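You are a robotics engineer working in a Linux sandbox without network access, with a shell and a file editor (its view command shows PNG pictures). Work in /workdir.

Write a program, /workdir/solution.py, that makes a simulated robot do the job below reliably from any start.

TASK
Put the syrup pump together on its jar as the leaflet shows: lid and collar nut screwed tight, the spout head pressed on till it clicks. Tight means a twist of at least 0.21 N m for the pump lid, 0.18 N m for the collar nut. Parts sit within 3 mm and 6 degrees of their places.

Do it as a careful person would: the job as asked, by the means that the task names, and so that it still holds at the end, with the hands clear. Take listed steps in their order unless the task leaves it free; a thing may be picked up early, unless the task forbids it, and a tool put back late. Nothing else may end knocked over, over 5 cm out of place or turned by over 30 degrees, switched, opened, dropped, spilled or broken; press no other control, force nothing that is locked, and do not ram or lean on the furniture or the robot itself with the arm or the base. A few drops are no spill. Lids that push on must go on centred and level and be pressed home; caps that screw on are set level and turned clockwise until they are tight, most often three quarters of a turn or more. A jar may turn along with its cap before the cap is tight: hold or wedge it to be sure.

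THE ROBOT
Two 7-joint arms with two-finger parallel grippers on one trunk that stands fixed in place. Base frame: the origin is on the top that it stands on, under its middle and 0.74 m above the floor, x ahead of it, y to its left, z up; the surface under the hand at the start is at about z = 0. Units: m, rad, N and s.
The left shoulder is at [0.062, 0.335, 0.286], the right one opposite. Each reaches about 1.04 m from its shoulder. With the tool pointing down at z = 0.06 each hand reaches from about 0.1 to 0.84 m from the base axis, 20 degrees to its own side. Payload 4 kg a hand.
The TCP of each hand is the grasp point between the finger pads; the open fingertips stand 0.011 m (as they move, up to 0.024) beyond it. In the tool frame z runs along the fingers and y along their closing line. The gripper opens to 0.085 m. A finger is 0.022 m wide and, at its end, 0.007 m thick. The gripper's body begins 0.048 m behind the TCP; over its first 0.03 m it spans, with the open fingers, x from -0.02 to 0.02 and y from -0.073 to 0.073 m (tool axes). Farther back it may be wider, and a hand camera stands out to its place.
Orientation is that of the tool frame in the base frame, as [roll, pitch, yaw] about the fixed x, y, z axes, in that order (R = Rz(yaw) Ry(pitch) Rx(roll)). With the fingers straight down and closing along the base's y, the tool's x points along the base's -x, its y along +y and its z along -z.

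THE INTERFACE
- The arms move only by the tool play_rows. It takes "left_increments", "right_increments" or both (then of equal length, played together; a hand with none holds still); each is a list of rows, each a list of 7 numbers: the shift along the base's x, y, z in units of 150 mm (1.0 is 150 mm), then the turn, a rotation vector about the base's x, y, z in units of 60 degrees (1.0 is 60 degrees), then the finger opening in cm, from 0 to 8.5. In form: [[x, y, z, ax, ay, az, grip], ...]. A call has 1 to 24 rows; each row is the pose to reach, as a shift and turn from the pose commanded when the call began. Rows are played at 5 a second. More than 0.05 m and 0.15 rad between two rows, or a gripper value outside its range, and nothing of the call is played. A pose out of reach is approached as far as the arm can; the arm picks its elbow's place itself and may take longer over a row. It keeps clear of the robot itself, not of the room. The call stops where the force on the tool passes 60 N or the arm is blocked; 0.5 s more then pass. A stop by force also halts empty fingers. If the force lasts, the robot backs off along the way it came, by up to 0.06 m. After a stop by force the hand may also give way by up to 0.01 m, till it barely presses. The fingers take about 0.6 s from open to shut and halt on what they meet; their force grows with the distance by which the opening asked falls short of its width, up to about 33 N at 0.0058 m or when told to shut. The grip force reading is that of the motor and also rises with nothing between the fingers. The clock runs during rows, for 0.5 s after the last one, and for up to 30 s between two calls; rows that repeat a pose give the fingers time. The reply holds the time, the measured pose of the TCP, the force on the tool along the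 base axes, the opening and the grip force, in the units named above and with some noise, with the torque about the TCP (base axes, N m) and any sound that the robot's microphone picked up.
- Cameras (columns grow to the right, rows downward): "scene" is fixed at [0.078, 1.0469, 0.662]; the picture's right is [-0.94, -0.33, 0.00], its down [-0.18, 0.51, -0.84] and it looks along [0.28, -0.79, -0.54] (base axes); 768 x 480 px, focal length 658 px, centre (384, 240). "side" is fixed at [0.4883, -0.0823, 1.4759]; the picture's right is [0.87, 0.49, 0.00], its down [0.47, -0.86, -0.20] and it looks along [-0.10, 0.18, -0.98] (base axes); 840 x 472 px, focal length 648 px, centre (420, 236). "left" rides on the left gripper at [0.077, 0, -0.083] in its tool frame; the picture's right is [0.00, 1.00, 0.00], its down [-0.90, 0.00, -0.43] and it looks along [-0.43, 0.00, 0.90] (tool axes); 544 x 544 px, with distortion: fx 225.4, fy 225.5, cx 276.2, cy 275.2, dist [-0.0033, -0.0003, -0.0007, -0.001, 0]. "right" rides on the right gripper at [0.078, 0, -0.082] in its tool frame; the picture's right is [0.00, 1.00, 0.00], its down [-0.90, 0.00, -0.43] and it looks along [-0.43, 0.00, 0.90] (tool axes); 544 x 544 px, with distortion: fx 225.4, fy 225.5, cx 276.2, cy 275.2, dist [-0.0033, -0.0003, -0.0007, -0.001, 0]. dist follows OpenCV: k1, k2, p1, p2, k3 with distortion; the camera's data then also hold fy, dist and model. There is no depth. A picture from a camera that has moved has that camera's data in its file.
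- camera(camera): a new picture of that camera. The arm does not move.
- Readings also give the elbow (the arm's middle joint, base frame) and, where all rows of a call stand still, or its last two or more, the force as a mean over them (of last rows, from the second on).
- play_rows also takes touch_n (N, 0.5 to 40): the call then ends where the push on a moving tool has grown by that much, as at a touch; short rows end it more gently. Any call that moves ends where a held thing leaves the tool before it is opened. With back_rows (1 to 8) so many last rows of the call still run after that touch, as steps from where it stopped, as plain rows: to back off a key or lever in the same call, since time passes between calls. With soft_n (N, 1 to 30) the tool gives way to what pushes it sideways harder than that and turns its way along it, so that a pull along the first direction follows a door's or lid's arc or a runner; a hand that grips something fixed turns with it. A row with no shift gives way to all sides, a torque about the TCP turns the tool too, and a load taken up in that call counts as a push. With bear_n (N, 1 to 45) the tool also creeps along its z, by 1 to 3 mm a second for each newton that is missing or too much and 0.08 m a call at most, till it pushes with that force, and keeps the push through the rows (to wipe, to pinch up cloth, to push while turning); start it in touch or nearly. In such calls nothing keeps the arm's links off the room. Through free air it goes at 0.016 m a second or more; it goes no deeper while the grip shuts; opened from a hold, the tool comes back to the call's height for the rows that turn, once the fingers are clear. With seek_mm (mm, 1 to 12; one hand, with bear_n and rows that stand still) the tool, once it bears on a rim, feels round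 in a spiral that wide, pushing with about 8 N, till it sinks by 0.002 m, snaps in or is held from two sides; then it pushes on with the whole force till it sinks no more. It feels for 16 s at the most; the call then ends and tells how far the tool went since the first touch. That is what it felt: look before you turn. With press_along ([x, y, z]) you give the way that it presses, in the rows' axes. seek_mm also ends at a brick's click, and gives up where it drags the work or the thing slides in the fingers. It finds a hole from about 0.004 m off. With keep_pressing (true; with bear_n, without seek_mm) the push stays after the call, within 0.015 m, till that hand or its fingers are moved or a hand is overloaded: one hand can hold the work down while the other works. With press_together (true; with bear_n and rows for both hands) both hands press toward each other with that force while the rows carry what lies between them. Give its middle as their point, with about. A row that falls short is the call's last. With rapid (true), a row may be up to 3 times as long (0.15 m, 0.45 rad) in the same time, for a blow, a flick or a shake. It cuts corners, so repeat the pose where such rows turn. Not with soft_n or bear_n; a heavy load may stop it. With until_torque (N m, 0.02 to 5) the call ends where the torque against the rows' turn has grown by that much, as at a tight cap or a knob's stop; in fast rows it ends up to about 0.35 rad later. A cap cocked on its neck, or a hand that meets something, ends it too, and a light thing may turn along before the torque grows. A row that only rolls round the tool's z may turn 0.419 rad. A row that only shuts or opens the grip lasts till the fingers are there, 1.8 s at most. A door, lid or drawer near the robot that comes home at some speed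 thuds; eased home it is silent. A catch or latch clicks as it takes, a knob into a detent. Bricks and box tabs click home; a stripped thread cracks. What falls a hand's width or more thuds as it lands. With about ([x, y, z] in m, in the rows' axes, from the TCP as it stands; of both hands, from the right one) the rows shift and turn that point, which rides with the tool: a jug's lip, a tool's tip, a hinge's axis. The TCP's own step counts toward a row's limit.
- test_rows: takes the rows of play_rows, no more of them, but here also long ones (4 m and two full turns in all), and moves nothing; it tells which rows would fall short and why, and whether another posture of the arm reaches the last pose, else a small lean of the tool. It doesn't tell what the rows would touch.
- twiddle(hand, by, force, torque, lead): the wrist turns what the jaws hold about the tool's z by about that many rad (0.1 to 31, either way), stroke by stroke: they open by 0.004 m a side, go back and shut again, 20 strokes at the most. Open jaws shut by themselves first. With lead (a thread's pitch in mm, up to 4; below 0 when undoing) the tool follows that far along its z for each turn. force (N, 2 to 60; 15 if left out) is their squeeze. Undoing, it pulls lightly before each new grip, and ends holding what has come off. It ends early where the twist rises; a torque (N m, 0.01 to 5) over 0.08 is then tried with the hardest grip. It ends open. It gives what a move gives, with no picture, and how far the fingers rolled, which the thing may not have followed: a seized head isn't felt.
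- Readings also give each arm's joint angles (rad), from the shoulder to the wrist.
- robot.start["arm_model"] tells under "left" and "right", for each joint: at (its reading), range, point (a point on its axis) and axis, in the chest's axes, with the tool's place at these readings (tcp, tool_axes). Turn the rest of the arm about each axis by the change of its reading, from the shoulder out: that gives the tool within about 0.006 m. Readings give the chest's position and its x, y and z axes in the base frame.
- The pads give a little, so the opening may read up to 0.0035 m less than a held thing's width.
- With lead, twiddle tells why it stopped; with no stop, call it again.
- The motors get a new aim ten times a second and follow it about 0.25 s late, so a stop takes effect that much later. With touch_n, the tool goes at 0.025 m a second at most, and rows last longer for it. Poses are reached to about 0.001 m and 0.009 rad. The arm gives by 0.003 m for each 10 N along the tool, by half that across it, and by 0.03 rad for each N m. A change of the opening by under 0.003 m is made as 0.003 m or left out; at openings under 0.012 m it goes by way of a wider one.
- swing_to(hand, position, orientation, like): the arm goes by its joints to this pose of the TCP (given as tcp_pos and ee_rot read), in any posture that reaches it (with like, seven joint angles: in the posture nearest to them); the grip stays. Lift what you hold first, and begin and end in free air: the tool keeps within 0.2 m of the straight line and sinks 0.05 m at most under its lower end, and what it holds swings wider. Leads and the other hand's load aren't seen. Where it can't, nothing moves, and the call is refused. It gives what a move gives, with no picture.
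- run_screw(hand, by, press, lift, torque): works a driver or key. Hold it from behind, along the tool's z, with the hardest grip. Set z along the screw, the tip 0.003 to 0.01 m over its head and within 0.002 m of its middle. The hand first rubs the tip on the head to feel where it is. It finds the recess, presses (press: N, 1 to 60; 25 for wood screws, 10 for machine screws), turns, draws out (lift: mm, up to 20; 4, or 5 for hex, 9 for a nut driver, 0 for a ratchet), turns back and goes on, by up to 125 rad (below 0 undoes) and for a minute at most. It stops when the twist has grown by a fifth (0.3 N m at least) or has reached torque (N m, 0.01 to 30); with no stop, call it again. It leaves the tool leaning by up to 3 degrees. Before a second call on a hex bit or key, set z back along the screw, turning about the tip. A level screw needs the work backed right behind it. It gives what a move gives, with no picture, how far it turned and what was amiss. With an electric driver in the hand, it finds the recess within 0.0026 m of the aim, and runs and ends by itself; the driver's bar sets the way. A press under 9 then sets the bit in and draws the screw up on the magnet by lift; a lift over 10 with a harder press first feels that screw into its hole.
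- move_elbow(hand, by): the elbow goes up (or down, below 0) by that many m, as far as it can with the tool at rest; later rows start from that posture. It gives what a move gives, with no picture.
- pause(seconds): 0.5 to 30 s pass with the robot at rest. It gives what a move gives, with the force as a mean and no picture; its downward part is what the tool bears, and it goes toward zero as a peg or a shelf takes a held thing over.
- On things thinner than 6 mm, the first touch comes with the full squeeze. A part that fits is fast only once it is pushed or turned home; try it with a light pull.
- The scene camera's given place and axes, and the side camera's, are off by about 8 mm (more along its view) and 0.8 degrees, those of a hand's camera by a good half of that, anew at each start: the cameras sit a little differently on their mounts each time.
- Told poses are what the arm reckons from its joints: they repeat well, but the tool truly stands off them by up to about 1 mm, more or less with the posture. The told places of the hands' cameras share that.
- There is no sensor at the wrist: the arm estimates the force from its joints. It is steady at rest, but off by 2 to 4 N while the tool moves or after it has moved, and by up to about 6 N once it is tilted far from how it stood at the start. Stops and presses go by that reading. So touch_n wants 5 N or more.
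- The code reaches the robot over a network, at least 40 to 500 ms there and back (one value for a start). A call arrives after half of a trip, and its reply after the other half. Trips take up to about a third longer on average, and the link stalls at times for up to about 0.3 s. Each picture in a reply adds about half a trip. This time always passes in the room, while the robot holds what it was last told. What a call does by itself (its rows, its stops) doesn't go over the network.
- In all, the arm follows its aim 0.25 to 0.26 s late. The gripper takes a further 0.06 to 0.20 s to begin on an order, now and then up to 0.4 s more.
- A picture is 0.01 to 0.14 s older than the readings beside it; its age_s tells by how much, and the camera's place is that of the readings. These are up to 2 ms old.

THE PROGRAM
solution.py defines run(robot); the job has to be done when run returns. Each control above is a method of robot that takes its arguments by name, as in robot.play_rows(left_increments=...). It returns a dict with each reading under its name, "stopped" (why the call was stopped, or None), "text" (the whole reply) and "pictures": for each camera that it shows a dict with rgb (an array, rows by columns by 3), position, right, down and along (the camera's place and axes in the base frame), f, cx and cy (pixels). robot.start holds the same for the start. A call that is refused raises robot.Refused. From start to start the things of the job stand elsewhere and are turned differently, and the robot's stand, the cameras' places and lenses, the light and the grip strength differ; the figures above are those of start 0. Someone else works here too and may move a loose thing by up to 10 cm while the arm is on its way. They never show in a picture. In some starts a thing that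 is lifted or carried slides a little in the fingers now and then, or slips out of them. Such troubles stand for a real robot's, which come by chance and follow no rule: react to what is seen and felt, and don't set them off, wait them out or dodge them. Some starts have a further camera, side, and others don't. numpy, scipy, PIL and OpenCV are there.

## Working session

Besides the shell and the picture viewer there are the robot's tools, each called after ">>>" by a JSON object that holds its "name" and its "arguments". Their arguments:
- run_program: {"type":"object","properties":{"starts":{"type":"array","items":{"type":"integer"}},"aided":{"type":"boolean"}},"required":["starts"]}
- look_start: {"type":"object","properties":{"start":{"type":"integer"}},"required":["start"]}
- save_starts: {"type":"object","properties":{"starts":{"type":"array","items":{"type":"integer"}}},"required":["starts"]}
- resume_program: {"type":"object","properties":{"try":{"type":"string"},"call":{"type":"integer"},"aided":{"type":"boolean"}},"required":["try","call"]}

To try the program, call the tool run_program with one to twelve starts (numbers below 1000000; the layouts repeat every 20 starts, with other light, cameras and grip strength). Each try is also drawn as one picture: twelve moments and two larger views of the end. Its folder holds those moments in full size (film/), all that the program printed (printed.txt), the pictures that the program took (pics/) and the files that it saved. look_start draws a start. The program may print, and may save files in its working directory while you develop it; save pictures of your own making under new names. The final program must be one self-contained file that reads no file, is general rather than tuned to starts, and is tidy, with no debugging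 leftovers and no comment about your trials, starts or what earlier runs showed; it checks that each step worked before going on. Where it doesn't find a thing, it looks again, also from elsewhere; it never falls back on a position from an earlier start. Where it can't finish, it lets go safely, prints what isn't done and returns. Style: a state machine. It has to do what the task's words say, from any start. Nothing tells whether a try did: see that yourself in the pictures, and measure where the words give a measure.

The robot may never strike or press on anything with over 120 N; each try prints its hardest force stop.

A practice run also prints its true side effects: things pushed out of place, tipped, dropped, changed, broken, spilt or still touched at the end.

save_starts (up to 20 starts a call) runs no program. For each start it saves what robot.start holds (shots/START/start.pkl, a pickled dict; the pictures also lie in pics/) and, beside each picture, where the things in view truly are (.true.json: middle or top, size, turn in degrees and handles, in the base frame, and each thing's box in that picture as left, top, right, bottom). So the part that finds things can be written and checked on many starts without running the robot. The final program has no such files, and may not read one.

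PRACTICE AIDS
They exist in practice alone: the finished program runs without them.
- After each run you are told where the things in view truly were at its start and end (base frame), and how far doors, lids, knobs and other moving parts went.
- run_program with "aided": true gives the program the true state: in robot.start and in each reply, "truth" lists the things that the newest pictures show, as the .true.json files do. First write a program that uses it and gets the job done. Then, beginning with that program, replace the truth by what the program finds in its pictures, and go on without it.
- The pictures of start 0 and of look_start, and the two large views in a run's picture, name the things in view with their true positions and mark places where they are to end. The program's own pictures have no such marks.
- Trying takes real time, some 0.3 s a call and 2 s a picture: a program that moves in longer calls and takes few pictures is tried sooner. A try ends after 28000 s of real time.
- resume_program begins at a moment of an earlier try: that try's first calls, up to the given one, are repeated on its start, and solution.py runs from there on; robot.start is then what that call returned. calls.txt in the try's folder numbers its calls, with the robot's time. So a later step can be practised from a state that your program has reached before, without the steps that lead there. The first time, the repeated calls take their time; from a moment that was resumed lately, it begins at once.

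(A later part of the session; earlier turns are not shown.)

```bash
cd /workdir && wc -l src/*.py dev/*.py && cat build.py && cat src/00* 2>/dev/null; cat src/10_geometry.py src/15_shapes.py
```

```text
   130 src/10_geometry.py
   148 src/15_shapes.py
   157 src/20_parts.py
   210 src/30_arm.py
   225 src/40_planner.py
   180 src/50_vision.py
   165 src/60_finding.py
    97 src/65_eyes.py
   165 src/70_holds.py
   383 src/80_job.py
    35 dev/common.py
    90 dev/exp1.py
    15 dev/exp2.py
   206 dev/exp3.py
    22 dev/geo.py
    46 dev/geofit.py
    42 dev/gripfit.py
    72 dev/joint.py
    24 dev/kin0.py
    63 dev/lib0.py
    39 dev/mock.py
    81 dev/old_parts.py
    23 dev/show.py
    36 dev/t_close.py
     8 dev/t_sum.py
    11 dev/t_survey.py
    66 dev/vis.py
  2739 total
import sys,glob
fs=sorted(glob.glob('/workdir/src/*.py'))+sys.argv[1:]
open('/workdir/solution.py','w').write(''.join(open(f).read() for f in fs))
from collections import Counter, namedtuple
from itertools import islice

import cv2
import numpy as np
from scipy import ndimage
from scipy.spatial.transform import Rotation

# ----------------------------------------------------------------------------
# Geometry: a pose is a 4 x 4 matrix; lengths are in metres, angles in radians
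# ----------------------------------------------------------------------------

UP = np.array([0.0, 0.0, 1.0])
DEGREE = np.pi / 180
inverse = np.linalg.inv


class Setback(Exception):
    """A step did not work out; the state machine takes a fresh look and tries again."""


def length(v):
    return np.linalg.norm(v, axis=-1)


def unit(v):
    v = np.asarray(v, float)
    return v / np.maximum(length(v), 1e-12)[..., None]


def wrap(angle):
    return (angle + np.pi) % (2 * np.pi) - np.pi


def heading(angle):
    return np.stack([np.cos(angle), np.sin(angle), np.zeros_like(angle, float)], axis=-1)


def pose_of(position=(0, 0, 0), axes=np.eye(3)):
    pose = np.eye(4)
    pose[:3, :3], pose[:3, 3] = axes, position
    return pose


def shift(x=0.0, y=0.0, z=0.0):
    return pose_of((x, y, z))


def turn(x=0.0, y=0.0, z=0.0):
    return pose_of(axes=Rotation.from_rotvec((x, y, z)).as_matrix())


def pose_along(position, axis):
    """A pose whose z is the given axis and whose y is level."""
    z = unit(axis)
    y = unit(np.cross(UP, z)) if abs(z[2]) < 0.999999 else np.array([0.0, 1.0, 0.0])
    return pose_of(position, np.column_stack([np.cross(y, z), y, z]))


def yaw_of(pose):
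    return np.arctan2(pose[1, 0], pose[0, 0])


def lean_of(pose):
    return np.arccos(np.clip(pose[2, 2], -1, 1))


def transform(pose, points):
    return np.asarray(points) @ pose[:3, :3].T + pose[:3, 3]


def transform_all(poses, points):
    """The points as each pose of a stack places them."""
    return points @ np.swapaxes(poses[:, :3, :3], 1, 2) + poses[:, None, :3, 3]


def gap(start, end):
    """The shift and the rotation vector that lead from one pose (or stack of poses) to another."""
    rotation = end[..., :3, :3] @ np.swapaxes(start[..., :3, :3], -1, -2)
    return end[..., :3, 3] - start[..., :3, 3], Rotation.from_matrix(rotation).as_rotvec()


def moved(pose, offset, rotation=(0, 0, 0)):
    return pose_of(pose[:3, 3] + offset, Rotation.from_rotvec(rotation).as_matrix() @ pose[:3, :3])


def between(start, end, count):
    """Evenly spaced poses after start, up to and with end."""
    offset, rotation = gap(start, end)
    share = np.arange(1, count + 1)[:, None] / count
    poses = np.tile(np.eye(4), (count, 1, 1))
    poses[:, :3, 3] = start[:3, 3] + share * offset
    poses[:, :3, :3] = Rotation.from_rotvec(share * rotation).as_matrix() @ start[:3, :3]
    return poses


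POINT_DOWN = turn(y=np.pi)


class Cylinder:
    """A solid cylinder that stands on the origin of a pose, along its z."""

    def __init__(self, pose, radius, low, high):
        self.pose, self.into, self.radius, self.low, self.high = pose, inverse(pose), radius, low, high

    def hull(self):
        around = self.radius * heading(np.arange(16) * np.pi / 8)
        return transform(self.pose, np.vstack([around + UP * self.low, around + UP * self.high]))

    def distance(self, points):
        local = transform(self.into, points)
        radial = np.hypot(local[..., 0], local[..., 1]) - self.radius
        axial = np.maximum(self.low - local[..., 2], local[..., 2] - self.high)
        outside = np.hypot(np.maximum(radial, 0), np.maximum(axial, 0))
        return outside + np.minimum(np.maximum(radial, axial), 0)


class Box:
    """A solid box between two corners, in the axes of a pose."""

    def __init__(self, pose, low, high):
        self.pose, self.into, self.low, self.high = pose, inverse(pose), np.array(low), np.array(high)

    def hull(self):
        return transform(self.pose, np.where(list(np.ndindex(2, 2, 2)), self.high, self.low))

    def distance(self, points):
        local = transform(self.into, points)
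        beyond = np.maximum(self.low - local, local - self.high)
        return length(np.maximum(beyond, 0)) + np.minimum(beyond.max(axis=-1), 0)


# ----------------------------------------------------------------------------
# Shapes as a camera sees them. edges(eye, spacing) gives points and tangents on the lines that
# may show, and hides(points, eye) tells which points lie behind the shape. skin holds points on
# its surface, hulls convex bodies that cover it, and solids the same for keeping clear of it.
# ----------------------------------------------------------------------------

def circle(radius, height, count):
    out = heading((np.arange(count) + 0.5) * 2 * np.pi / count)
    return out * radius + UP * height, np.cross(UP, out)


def line(start, end, spacing):
    count = int(np.clip(length(end - start) / spacing, 1, 40))
    share = (np.arange(count)[:, None] + 0.5) / count
    return start + share * (end - start), np.tile(unit(end - start), (count, 1))


def joined(pieces):
    return [np.concatenate(item) for item in zip(*pieces)]


SPHERE = np.vstack([circle(np.sin(angle), np.cos(angle), 8)[0] for angle in np.arange(5) * np.pi / 4])


class Lathe:
    """A turned body; its outline's (radius, height) corners, in mm, run up the outside and down the bore."""

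    def __init__(self, outline, pose=np.eye(4)):
        self.outline, self.pose, self.into = outline, pose, inverse(pose)
        self.corners = np.array(outline, float) / 1000
        self.runs = np.roll(self.corners, -1, axis=0) - self.corners
        drums = [(max(r, r + dr), z, z + dz) for (r, z), (dr, dz) in zip(self.corners, self.runs) if dz > 0]
        middles = self.corners + self.runs / 2
        areas = np.cumsum(middles[:, 0] * length(self.runs))
        spots = np.interp((np.arange(60) + 0.5) / 60, np.r_[0, areas / areas[-1]], np.arange(len(areas) + 1))
        radius, height = (self.corners[spots.astype(int)] + self.runs[spots.astype(int)] * (spots % 1)[:, None]).T
        self.skin = transform(pose, heading(2.4 * np.arange(60)) * radius[:, None] + UP * height[:, None])
        self.solids = [Cylinder(pose, *drum) for drum in drums]
        self.hulls = [solid.hull() for solid in self.solids]

    def edges(self, eye, spacing):
        eye = transform(self.into, eye)
        pieces = [circle(r, z, int(np.clip(2 * np.pi * r / spacing, 8, 100))) for r, z in self.corners if r > 0]
        for (r, z), (dr, dz) in zip(self.corners, self.runs):
            graze = (r + dr / dz * (eye[2] - z)) / (length(eye[:2]) + 1e-9) if dz > spacing / 2 else 1
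            if abs(graze) < 1:
                for out in heading(np.arctan2(eye[1], eye[0]) + np.arccos(graze) * np.array([-1, 1])):
                    pieces.append(line(out * r + UP * z, out * (r + dr) + UP * (z + dz), spacing))
        points, tangents = joined(pieces)
        return transform(self.pose, points), tangents @ self.pose[:3, :3].T

    def hides(self, points, eye):
        points = transform(self.into, points)
        rays = unit(transform(self.into, eye) - points)
        rise = np.where(np.abs(rays[:, 2:]) < 1e-4, 1e-4, rays[:, 2:])
        (r, z), (dr, dz) = self.corners.T, self.runs.T
        first, more = (z - points[:, 2:]) / rise, dz / rise
        flat, lean, away = [np.sum(a[:, :2] * b[:, :2], axis=1)[:, None]
                            for a, b in ((rays, rays), (rays, points), (points, points))]
        a = flat * more ** 2 - dr ** 2 + 1e-18
        b = (lean + flat * first) * more - r * dr
        discriminant = b ** 2 - a * (away + 2 * lean * first + flat * first ** 2 - r ** 2)
        share = (np.sqrt(np.abs(discriminant)) * np.array([-1, 1])[:, None, None] - b) / a
        return ((discriminant > 0) & (share > 0) & (share < 1) & (first + share * more > 0.0003)).any(axis=(0, 2))


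class Globe:
    """A mirror ball that rests on the origin: beside its rim it shows the line where it mirrors the horizon."""

    def __init__(self, radius):
        self.radius = radius / 1000
        self.centre = UP * self.radius
        self.skin = self.centre + 0.45 * self.radius * np.vstack([np.eye(3), -np.eye(3)])
        self.hulls = [self.centre + self.radius * SPHERE]
        self.solids = [Cylinder(np.eye(4), self.radius, 0, 2 * self.radius)]

    def edges(self, eye, spacing):
        towards = unit(eye - self.centre)
        around, onward = circle(1, 0, int(np.clip(2 * np.pi * self.radius / spacing, 12, 60)))
        axes = pose_along(self.centre, towards)[:3, :3]
        normals = unit(towards + around)
        return joined([(self.centre + self.radius * around @ axes.T, onward @ axes.T),
                       (self.centre + self.radius * normals, unit(np.cross(np.cross(normals, onward), normals)))])

    def hides(self, points, eye):
        rays, towards = unit(eye - points), self.centre - points
        return (np.sum(rays * towards, axis=1) > 0) & (length(np.cross(rays, towards)) < 0.97 * self.radius)


class Wire:
    """A round wire or tube of a radius, along a course of points; both in mm."""

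    def __init__(self, course, radius):
        self.course, self.radius = np.array(course, float) / 1000, radius / 1000
        self.marks = np.r_[0, np.cumsum(length(np.diff(self.course, axis=0)))]
        self.core, self.skin = self.sample(1.5 * self.radius)[0], self.sample(self.marks[-1] / 40)[0]
        self.hulls = [(self.skin[:, None] + self.radius * np.vstack([np.eye(3), -np.eye(3)])).reshape(-1, 3)]
        self.solids = [Box(np.eye(4), self.hulls[0].min(axis=0), self.hulls[0].max(axis=0))]

    def sample(self, spacing):
        marks = np.arange(spacing / 2, self.marks[-1], spacing)
        points = np.column_stack([np.interp(marks, self.marks, axis) for axis in self.course.T])
        return points, unit(np.diff(self.course, axis=0))[np.searchsorted(self.marks, marks) - 1]

    def edges(self, eye, spacing):
        points, tangents = self.sample(max(spacing, self.marks[-1] / 150))
        aside = self.radius * unit(np.cross(tangents, eye - points))
        return np.vstack([points + aside, points - aside]), np.vstack([tangents, tangents])

    def hides(self, points, eye):
        rays = unit(eye - points)
        ahead = rays @ self.core.T - np.sum(rays * points, axis=1)[:, None]
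        apart = np.sum(self.core ** 2, axis=1) - 2 * points @ self.core.T + np.sum(points ** 2, axis=1)[:, None]
        return ((ahead > self.radius) & (apart - ahead ** 2 < (0.95 * self.radius) ** 2)).any(axis=1)


class Lines:
    """Straight edges, as pairs of ends in mm; they hide nothing."""

    def __init__(self, ends):
        self.ends = np.array(ends, float) / 1000
        self.skin = self.ends.reshape(-1, 3)
        self.hulls, self.solids = [self.skin], []

    def edges(self, eye, spacing):
        return joined([line(start, end, spacing) for start, end in self.ends])

    def hides(self, points, eye):
        return np.zeros(len(points), bool)


class Panel(Lines):
    """A flat rectangle, given by its corners in turn."""

    def __init__(self, corners):
        super().__init__(list(zip(corners, corners[1:] + corners[:1])))
        self.origin, self.sides = self.ends[0, 0], self.ends[:2, 1] - self.ends[:2, 0]
        self.skin = self.origin + (np.array(list(np.ndindex(9, 7))) + 0.5) / (9, 7) @ self.sides
        axes = np.vstack([self.sides, unit(np.cross(*self.sides))])
        self.into = inverse(axes)
        self.solids = [Box(pose_of(self.origin, unit(axes).T), (0, 0, -0.008), (*length(self.sides), 0))]

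    def hides(self, points, eye):
        points, eye = (points - self.origin) @ self.into, (eye - self.origin) @ self.into
        crossing = points[:, :2] + (eye[:2] - points[:, :2]) * points[:, 2:] / (points[:, 2:] - eye[2] + 1e-12)
        return (points[:, 2] * np.sign(eye[2]) < -0.001) & (np.abs(crossing - 0.5) < 0.5).all(axis=1)
```

```bash
cd /workdir && cat src/20_parts.py src/30_arm.py
```

```text
# ----------------------------------------------------------------------------
# The things of the job. A thing's frame has its origin in the middle of its foot, z up as it is built in.
# Dimensions in this table are in mm and degrees.
# ----------------------------------------------------------------------------

class Thing:
    """Something to find and keep clear of.

    Its first shape is its main body, which has the colour and is twice size wide.
    rests are the ways in which it can lie, as roll and pitch. clarity is the share of its
    edges and colour that a picture can show: polished steel mirrors the top and shows little.
    """

    def __init__(self, name, colour, size, shapes, rests=((0, 0),), solids=(), clarity=0.72):
        self.name, self.colour, self.size, self.shapes, self.clarity = name, colour, size / 1000, shapes, clarity
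        self.rests = [turn(y=pitch * DEGREE) @ turn(x=roll * DEGREE) for roll, pitch in rests]
        self.solids = solids or [solid for shape in shapes for solid in shape.solids]
        self.hulls = [hull for shape in shapes for hull in shape.hulls]
        self.corners, self.cloud = np.vstack(self.hulls), np.vstack([shape.skin for shape in shapes])
        self.skin = np.vstack([shapes[0].skin, *[shape.skin for shape in shapes[1:] if isinstance(shape, Wire)]])
        self.round = all(isinstance(shape, (Lathe, Globe)) for shape in shapes)
        self.centre = shapes[0].skin.mean(axis=0) * (UP if self.round else 1)
        self.height, self.reach = self.corners[:, 2].max(), length(self.corners - self.centre).max()

    def resting(self, attitude, spot):
        """The pose in which it rests in that attitude, with its centre over the spot."""
        lowest = transform(attitude, self.corners)[:, 2].min()
        return pose_of(spot - transform(attitude, self.centre) * (1, 1, 0) - UP * lowest) @ attitude


class Part(Thing):
    """A part of the pump.

    grips are the width and height of the places to pinch it, the best first. The heights of its foot over
    the top are: release, the highest at which to let go; landing, where it comes to rest; seat, when it is home.
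    """

    def __init__(self, *looks, grips, release, seat, landing=None, **more):
        super().__init__(*looks, **more)
        self.grips = np.array(grips) / 1000
        self.release, self.seat, self.landing = release / 1000, seat / 1000, (landing or seat) / 1000


def spring_course():
    turns = np.linspace(0, 9, 217)
    return heading(2 * np.pi * turns) * 9.2 + UP * np.interp(turns, (0, 1, 8, 9), (1.1, 2.4, 42.6, 43.9))[:, None]


def peg(x, radius, top, bore=0):
    return Lathe([(radius, 8), (radius, top), (bore, top), (bore, 8)], shift(x / 1000))


def on_sheet(x, up):
    """A point of the leaflet's sloping sheet, which faces -y."""
    return x, up * np.cos(60 * DEGREE) - 96, up * np.sin(60 * DEGREE) + 1


JAR = Thing("syrup jar", "grey", 54,
            [Lathe([(0, 0), (65, 0), (66, 12), (54, 18), (54, 115), (52.5, 115), (52.5, 8), (0, 8)])])
RACK = Thing("drain rack", "green", 35,
             [*[Panel([(-110, -35, z), (110, -35, z), (110, 35, z), (-110, 35, z)]) for z in (8, 0)],
              peg(85, 12, 54, 6), peg(25, 15, 20, 11.5), peg(-30, 7, 22), peg(-85, 9, 20, 5)])
RACK_SOCKET = shift(0.025, 0, 0.008)
LEAFLET = Thing("leaflet", "white", 100,
                [Panel([on_sheet(-210, 0), on_sheet(210, 0), on_sheet(210, 305), on_sheet(-210, 305)]),
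                 Lines([(on_sheet(x, 9), on_sheet(x, 272)) for x in (-101.5, 0, 101.5)]
                       + [(on_sheet(-203, up), on_sheet(203, up)) for up in (96.5, 184.5, 272)])], clarity=0.62)
LEAFLET.solids.append(Box(np.eye(4), (-0.21, 0.045, 0), (0.21, 0.1, 0.24)))

LID = Part("pump lid", "grey", 58,
           [Lathe([(57, 0), (58, 13.3), (25.8, 13.3), (25.8, 27.3), (18.1, 27.3), (18.1, 43.3),
                   (15.2, 43.3), (15.2, 11), (55, 11), (55, 0)])],
           rests=[(0, 0), (0, 180), (0, 143)], grips=[(51.6, 21), (36.2, 36)], release=113, landing=111, seat=105)
BARREL = Part("pump barrel", "white", 15,
              [Lathe([(5, 0), (5, 53.3), (14.1, 63.7), (14.1, 130.3), (18.1, 130.3), (18.1, 139),
                      (12.2, 139), (11, 136), (11, 68), (3, 68), (3, 0)])],
              rests=[(0, 85), (0, 180)], grips=[(28.2, 112), (28.2, 96), (28.2, 80)], release=72, seat=18)
BALL = Part("valve ball", "grey", 6, [Globe(7)], clarity=0.52, grips=[(14, 7)], release=163, seat=84)
SPRING = Part("pump spring", "grey", 10, [Wire(spring_course(), 0.9)], solids=[Cylinder(np.eye(4), 0.0101, 0, 0.045)],
              rests=[(0, 0), (0, 90)], clarity=0.56, grips=[(20.2, 36), (20.2, 26)], release=146, seat=86)
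PLUNGER = Part("pump plunger", "black", 9,
               [Lathe([(0, 0), (10.3, 0), (10.3, 15.5), (0, 15.5)]), Lathe([(5, 15.5), (5, 89), (3.4, 92.3), (0, 92.3), (0, 15.5)])],
               rests=[(0, 0), (0, 93)], clarity=0.37, grips=[(10, 78), (10, 60)], release=135, seat=131)
BUSH = Part("guide bush", "blue", 15,
            [Lathe([(10.3, 0), (10.3, 8.1), (16.9, 8.1), (16.9, 11.3), (8.9, 11.3), (8.9, 25), (5.4, 25.3), (5.4, 0)])],
            rests=[(0, 0), (0, 180), (0, 120), (0, 51)], grips=[(17.8, 19), (33.8, 9.7), (20.6, 1.5)], release=151, seat=149)
NUT = Part("collar nut", "black", 25, [Lathe([(25.3, 0), (25.3, 27.3), (9.9, 27.3), (9.9, 23.4), (20.5, 23.4), (20.5, 0)])],
           rests=[(0, 0), (0, 180), (0, 90)], grips=[(50.6, 22), (50.6, 12)], release=147, landing=145, seat=140)
RING = Part("portion ring", "yellow", 12, [Lathe([(11.8, 0), (11.8, 16.2), (5.4, 16.2), (5.4, 0)])],
            rests=[(0, 0), (0, 90)], grips=[(23.6, 8)], release=200, seat=174)
SPOUT = Part("spout head", "red", 19,
             [Lathe([(16.5, 0), (18.9, 2.2), (18.9, 21.8), (16, 26.3), (0, 26.3), (0, 13), (5, 13), (5, 0)]),
              Wire([(19, 0, 17.2), (71, 0, 16.8), (78.6, 0, 8)], 4.9)],
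             rests=[(0, 0), (180, 0), (90, 10), (-90, 10)], grips=[(37.8, 15)], release=221, landing=219, seat=210)

STEPS = [LID, BARREL, BALL, SPRING, PLUNGER, BUSH, NUT, RING, SPOUT]
SCREWED, IN_BORE = (LID, NUT), (BALL, SPRING)
THINGS = [JAR, LID, RACK, LEAFLET, NUT, BARREL, SPOUT, BUSH, RING, PLUNGER, SPRING, BALL]


class World:
    """Where things are thought to be. stacked holds the parts on the jar, each with its pose on it."""

    FAR = 0.14

    def __init__(self, arms):
        self.poses, self.stacked = {}, {}
        self.posts = [Cylinder(pose_of(arm.base), 0.05, 0, 0.30) for arm in arms] + [
            Cylinder(np.eye(4), 0.055, 0, 0.1), Box(np.eye(4), (-0.1, -0.04, 0.07), (0.085, 0.04, 0.115)),
            Cylinder(shift(z=0.1) @ turn(y=-15 * DEGREE), 0.03, 0, 1.0)]
        self.top = None
        self.walls = [(np.array([1, 0, 0]), 0.6), (np.array([0, -1, 0]), 0.45)]

    def put(self, thing, pose):
        self.poses[thing] = pose
        if thing is JAR:
            self.poses.update({part: pose @ place for part, place in self.stacked.items()})

    def take(self, thing):
        self.poses.pop(thing, None)
        self.stacked.pop(thing, None)

    def stack(self, part, place):
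        self.stacked[part] = place
        self.put(JAR, self.poses[JAR])

    def pump(self, without=None):
        """The jar with the turned parts that show on it, as one thing."""
        shapes = [Lathe(shape.outline, place) for part, place in self.stacked.items() if part is not without
                  for shape in part.shapes if isinstance(shape, Lathe)]
        return Thing(JAR.name, JAR.colour, 1000 * JAR.size, JAR.shapes + shapes)

    def others(self, thing):
        """The things that may stand in front of it, with their poses."""
        own = [thing, *self.stacked] if thing is JAR else [thing]
        return [(other, pose) for other, pose in self.poses.items() if other not in own]

    def place_wall(self):
        """The room's wall runs along the edge of the top that the leaflet turns its back to."""
        back = self.poses[LEAFLET][:3, 1]
        normal = np.sign(back) * (np.abs(back) == np.abs(back).max())
        self.walls = [(normal, (self.top @ normal[:2]).max())]

    def distance(self, points, skip=(), top=True):
        """How far each point is from the nearest thing, up to FAR."""
        flat = points.reshape(-1, 3)
        room = np.min([*[post.distance(flat) for post in self.posts],
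                       *[limit - flat @ normal for normal, limit in self.walls]], axis=0)
        room = np.minimum(room, np.minimum(flat[:, 2], self.FAR) if top else self.FAR)
        for thing, pose in self.poses.items():
            near = np.flatnonzero(length(flat - transform(pose, thing.centre)) < thing.reach + np.maximum(room, 0))
            if thing not in skip and len(near):
                local = transform(inverse(pose), flat[near])
                room[near] = np.min([room[near], *[solid.distance(local) for solid in thing.solids]], axis=0)
        return room.reshape(points.shape[:-1])


# ----------------------------------------------------------------------------
# The arms: kinematics, body and the calls that move them
# ----------------------------------------------------------------------------

FULL_OPENING = 0.085
ROW_STEP, ROW_TURN, ROWS_PER_CALL = 0.046, 0.14, 24
JOINT_MARGIN = 0.06
NO_LOAD = np.zeros((0, 4))


def tip_depth(opening):
    """How far the fingertips stand beyond the TCP; the fingers swing on an arc."""
    return np.sqrt(0.0571 ** 2 - (opening / 2 - 0.0051) ** 2) - 0.0327


def hand_spheres(opening):
    """Rows of x, y, z and radius, in the tool frame, that cover the gripper and its cameras; the large ones first."""
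    tip, half = tip_depth(opening), opening / 2
    central = [(0, 0, -0.100, 0.042), (0, 0, -0.140, 0.046), (0.085, 0, -0.093, 0.028), (0.055, 0, -0.112, 0.022),
               (0, 0, -0.062, 0.014)]
    paired = [(0.060, 0.026, -0.168, 0.028), (0, 0.054, -0.085, 0.021), (0, half + 0.022, tip - 0.060, 0.018),
              (0, half + 0.0075, tip - 0.014, 0.0075), (0, 0.020, -0.073, 0.025), (0, half + 0.0075, tip - 0.028, 0.0075),
              *[(x, half + 0.013, tip - 0.048, 0.012) for x in (-0.005, 0.005)],
              *[(x, half + 0.0035, tip - back, 0.0035) for x in (-0.0075, 0.0075) for back in (0.0035, 0.013, 0.023, 0.034)],
              (0, half + 0.0035, tip - 0.0035, 0.0035)]
    return np.array(central + [(x, side * y, z, radius) for x, y, z, radius in paired for side in (1, -1)])


class Arm:
    """One arm: its model, its last readings and the pose that it was last told."""

    # Spheres along the links: from joint, to joint, share of the way, radius.
    LINKS = np.array([(1, 3, 0.4, 0.055), (1, 3, 0.6, 0.055), (1, 3, 0.8, 0.06), (1, 3, 1.0, 0.07),
                      (3, 5, 0.25, 0.055), (3, 5, 0.5, 0.05), (3, 5, 0.75, 0.05), (3, 5, 1.0, 0.06),
                      (5, 6, 0.4, 0.052), (5, 6, 0.75, 0.048)])
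    HAND = np.array([(0, 0.03, -0.015, 0.036), (0, -0.03, -0.015, 0.036), (0, 0.04, -0.07, 0.045), (0, -0.04, -0.07, 0.045),
                     (0, 0, -0.13, 0.05), (0.08, 0, -0.095, 0.034), (0.055, 0, -0.168, 0.05)])

    def __init__(self, name, start):
        model = start["arm_model"][name]
        chest = pose_of(start["chest position"], np.transpose(start["chest axes"]))
        self.name = name
        self.rest = np.array(model["at"])
        self.low, self.high = np.transpose(model["range"])
        self.points = transform(chest, model["point"])
        self.axes = unit(np.array(model["axis"]) @ chest[:3, :3].T)
        self.cross = np.cross(self.axes[:, None], -np.eye(3))
        self.tool = chest @ pose_of(model["tcp"], Rotation.from_matrix(np.transpose(model["tool_axes"])).as_matrix())
        self.base = self.points[0] * (1, 1, 0)
        self.read(start)
        self.aim, self.aim_readings, self.order = self.pose, 1, FULL_OPENING
        self.load = NO_LOAD

    def read(self, reply):
        axes = Rotation.from_euler("xyz", reply[self.name + "_ee_rot"]).as_matrix()
        self.pose = pose_of(reply[self.name + "_tcp_pos"], axes)
        self.joints = np.array(reply[self.name + "_joint angles"])
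        self.opening = reply[self.name + "_gripper_width"]
        self.force = np.array(reply.get(self.name + "_mean force", reply[self.name + "_ft_force"]))
        self.torque = np.array(reply[self.name + "_ft_torque"])

    def forward(self, joints):
        """For rows of joint angles: the tool poses, and each joint's point and axis."""
        count = len(joints)
        rotation, origin = np.tile(np.eye(3), (count, 1, 1)), np.zeros((count, 3))
        points, axes = np.empty((count, 7, 3)), np.empty((count, 7, 3))
        for i, cross in enumerate(self.cross):
            points[:, i], axes[:, i] = rotation @ self.points[i] + origin, rotation @ self.axes[i]
            angle = (joints[:, i] - self.rest[i])[:, None, None]
            rotation = rotation @ (np.eye(3) + np.sin(angle) * cross + (1 - np.cos(angle)) * (cross @ cross))
            origin = points[:, i] - rotation @ self.points[i]
        poses = np.tile(np.eye(4), (count, 1, 1))
        poses[:, :3, :3], poses[:, :3, 3] = rotation @ self.tool[:3, :3], rotation @ self.tool[:3, 3] + origin
        return poses, points, axes

    def solve(self, joints, goals, rounds=8):
        """Go to the goals by the least joint motion, as the arm does; gives joints and whether they got there."""
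        for _ in range(rounds):
            poses, points, axes = self.forward(joints)
            error = np.hstack(gap(poses, goals))
            jacobian = np.concatenate([np.cross(axes, poses[:, None, :3, 3] - points), axes], axis=2)
            normal = np.swapaxes(jacobian, 1, 2) @ jacobian + 2e-5 * np.eye(6)
            step = (jacobian @ np.linalg.solve(normal, error[..., None]))[..., 0]
            joints = joints + step / np.maximum(1, np.abs(step).max(axis=1, keepdims=True) / 0.3)
        return joints, (np.abs(error).max(axis=1) < 0.003) & (self.slack(joints) > JOINT_MARGIN)

    def slack(self, joints):
        """How far each posture is from a joint's end or from a stretched elbow."""
        return np.minimum(np.minimum(joints - self.low, self.high - joints).min(axis=-1), joints[..., 3] - 0.2)

    def postures(self, goals, swivels=(0.0,)):
        """Elbow-up postures for each goal, by swivel and wrist flip: (goals, kinds, 7), and which are good."""
        straight, points, axes = (item[0] for item in self.forward(np.zeros((1, 7))))
        sense = np.sign(axes[:, 2])
        upper, fore, hand = np.diff([points[1, 2], points[3, 2], points[5, 2], straight[2, 3]])
        shape = (len(goals), 2 * len(swivels))
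        goals = np.repeat(goals, shape[1], axis=0)
        swivel = np.tile(np.repeat(swivels, 2), shape[0])
        flip = np.tile([1, -1], len(goals) // 2)

        wrist = goals[:, :3, 3] - hand * goals[:, :3, 2] - self.base - UP * points[1, 2]
        bend = np.arccos(np.clip((length(wrist) ** 2 - upper ** 2 - fore ** 2) / (2 * upper * fore), -0.9, 0.99))
        radius = length(wrist[:, :2])
        aside = np.arcsin(np.clip(fore * np.sin(bend) * np.sin(swivel) / radius, -0.95, 0.95))
        joints = np.zeros((len(goals), 7))
        joints[:, 0] = sense[0] * wrap(np.arctan2(wrist[:, 1], wrist[:, 0]) - aside)
        joints[:, 1] = (np.arctan2(radius * np.cos(aside), wrist[:, 2])
                        - np.arctan2(fore * np.sin(bend) * np.cos(swivel), upper + fore * np.cos(bend)))
        joints[:, 2], joints[:, 3] = sense[2] * swivel, bend

        poses, _, axes = self.forward(joints)
        basis = np.stack([np.cross(axes[:, 5], poses[:, :3, 2]), axes[:, 5], poses[:, :3, 2]], axis=2)
        rest = np.swapaxes(basis, 1, 2) @ goals[:, :3, :3] @ np.swapaxes(poses[:, :3, :3], 1, 2) @ basis
        joints[:, 4] = sense[4] * np.arctan2(flip * rest[:, 1, 2], flip * rest[:, 0, 2])
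        joints[:, 5] = flip * np.arccos(np.clip(rest[:, 2, 2], -1, 1))
        joints[:, 6] = sense[6] * np.arctan2(flip * rest[:, 2, 1], -flip * rest[:, 2, 0])
        joints, good = self.solve(joints, goals)
        return joints.reshape(*shape, 7), good.reshape(shape)

    def link_spheres(self, points):
        first, second = self.LINKS[:, 0].astype(int), self.LINKS[:, 1].astype(int)
        return points[:, first] + self.LINKS[:, 2:3] * (points[:, second] - points[:, first]), self.LINKS[:, 3]

    def outline(self, joints):
        """Centres, for each posture, and radii of a few spheres that cover the whole arm; the last seven are the hand."""
        poses, points, _ = self.forward(joints)
        centres, radii = self.link_spheres(points)
        shoulder = np.stack([points[:, 1], 0.8 * points[:, 1] + 0.2 * points[:, 3]], axis=1)
        return (np.concatenate([shoulder, centres, transform_all(poses, self.HAND[:, :3])], axis=1),
                np.r_[0.072, 0.058, radii, self.HAND[:, 3]])


class Rig:
    """The robot's controls, in terms of poses."""

    def __init__(self, robot):
        self.robot = robot
        self.arms = [Arm(name, robot.start) for name in ("left", "right")]

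    def other(self, arm):
        return self.arms[arm is self.arms[0]]

    def call(self, control, **arguments):
        try:
            reply = getattr(self.robot, control)(**arguments)
        except self.robot.Refused as refusal:
            raise Setback(f"{control} was refused: {refusal}") from refusal
        if "left_tcp_pos" in reply:
            for arm in self.arms:
                arm.read(reply)
        return reply

    def special(self, control, arm, **arguments):
        """Use a control that steers the hand by itself."""
        reply = self.call(control, hand=arm.name, **arguments)
        arm.aim, arm.aim_readings = arm.pose, 0
        return reply

    def play(self, arm, path, **options):
        """Play rows of poses; tells whether all were played, and gives the last reply."""
        for first in range(0, len(path), ROWS_PER_CALL):
            chunk = np.asarray(path[first:first + ROWS_PER_CALL])
            offset, rotation = gap(arm.aim, chunk)
            rows = np.column_stack([offset / 0.15, rotation / (60 * DEGREE), np.full(len(chunk), 100 * arm.order)])
            reply = self.call("play_rows", **{arm.name + "_increments": rows.tolist()}, **options)
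            whole = not reply["stopped"] and not any(words in reply["text"] for words in ("out of reach", "would meet"))
            self.track_aim(arm, chunk[-1], whole and "bear_n" not in options)
            if not whole:
                break
        return whole, reply

    @staticmethod
    def track_aim(arm, told, as_told):
        """Rows count from the commanded pose: keep it, and learn it anew from the readings after a stop."""
        if not as_told:
            arm.aim, arm.aim_readings = arm.pose, 0
            return
        offset, rotation = gap(told, arm.pose)
        arm.aim = told
        if length(arm.force) < 7 and length(gap(told, arm.pose)[0]) < 0.02:
            arm.aim_readings += 1
            arm.aim = moved(told, offset / arm.aim_readings, rotation / arm.aim_readings)

    def glide(self, arm, *goals, step=ROW_STEP, **options):
        """Move in straight lines through the goals."""
        path = []
        for start, goal in zip([arm.aim, *goals], goals):
            offset, rotation = gap(start, goal)
            path.extend(between(start, goal, 1 + int(max(length(offset) / step, length(rotation) / ROW_TURN))))
        return self.play(arm, path, **options)

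    @staticmethod
    def insist(outcome):
        """Raise a setback unless the move went all the way."""
        whole, reply = outcome
        if not whole:
            raise Setback("a move ended early: " + (reply["stopped"] or "out of reach"))

    def stay(self, arm, rows=1, **options):
        return self.play(arm, [arm.aim] * rows, **options)[1]

    def set_fingers(self, arm, opening):
        arm.order = float(np.clip(opening, 0, FULL_OPENING))
        self.stay(arm, 2)

    def picture(self, arm):
        self.stay(arm)
        return self.call("camera", camera=arm.name)["pictures"][arm.name]
```

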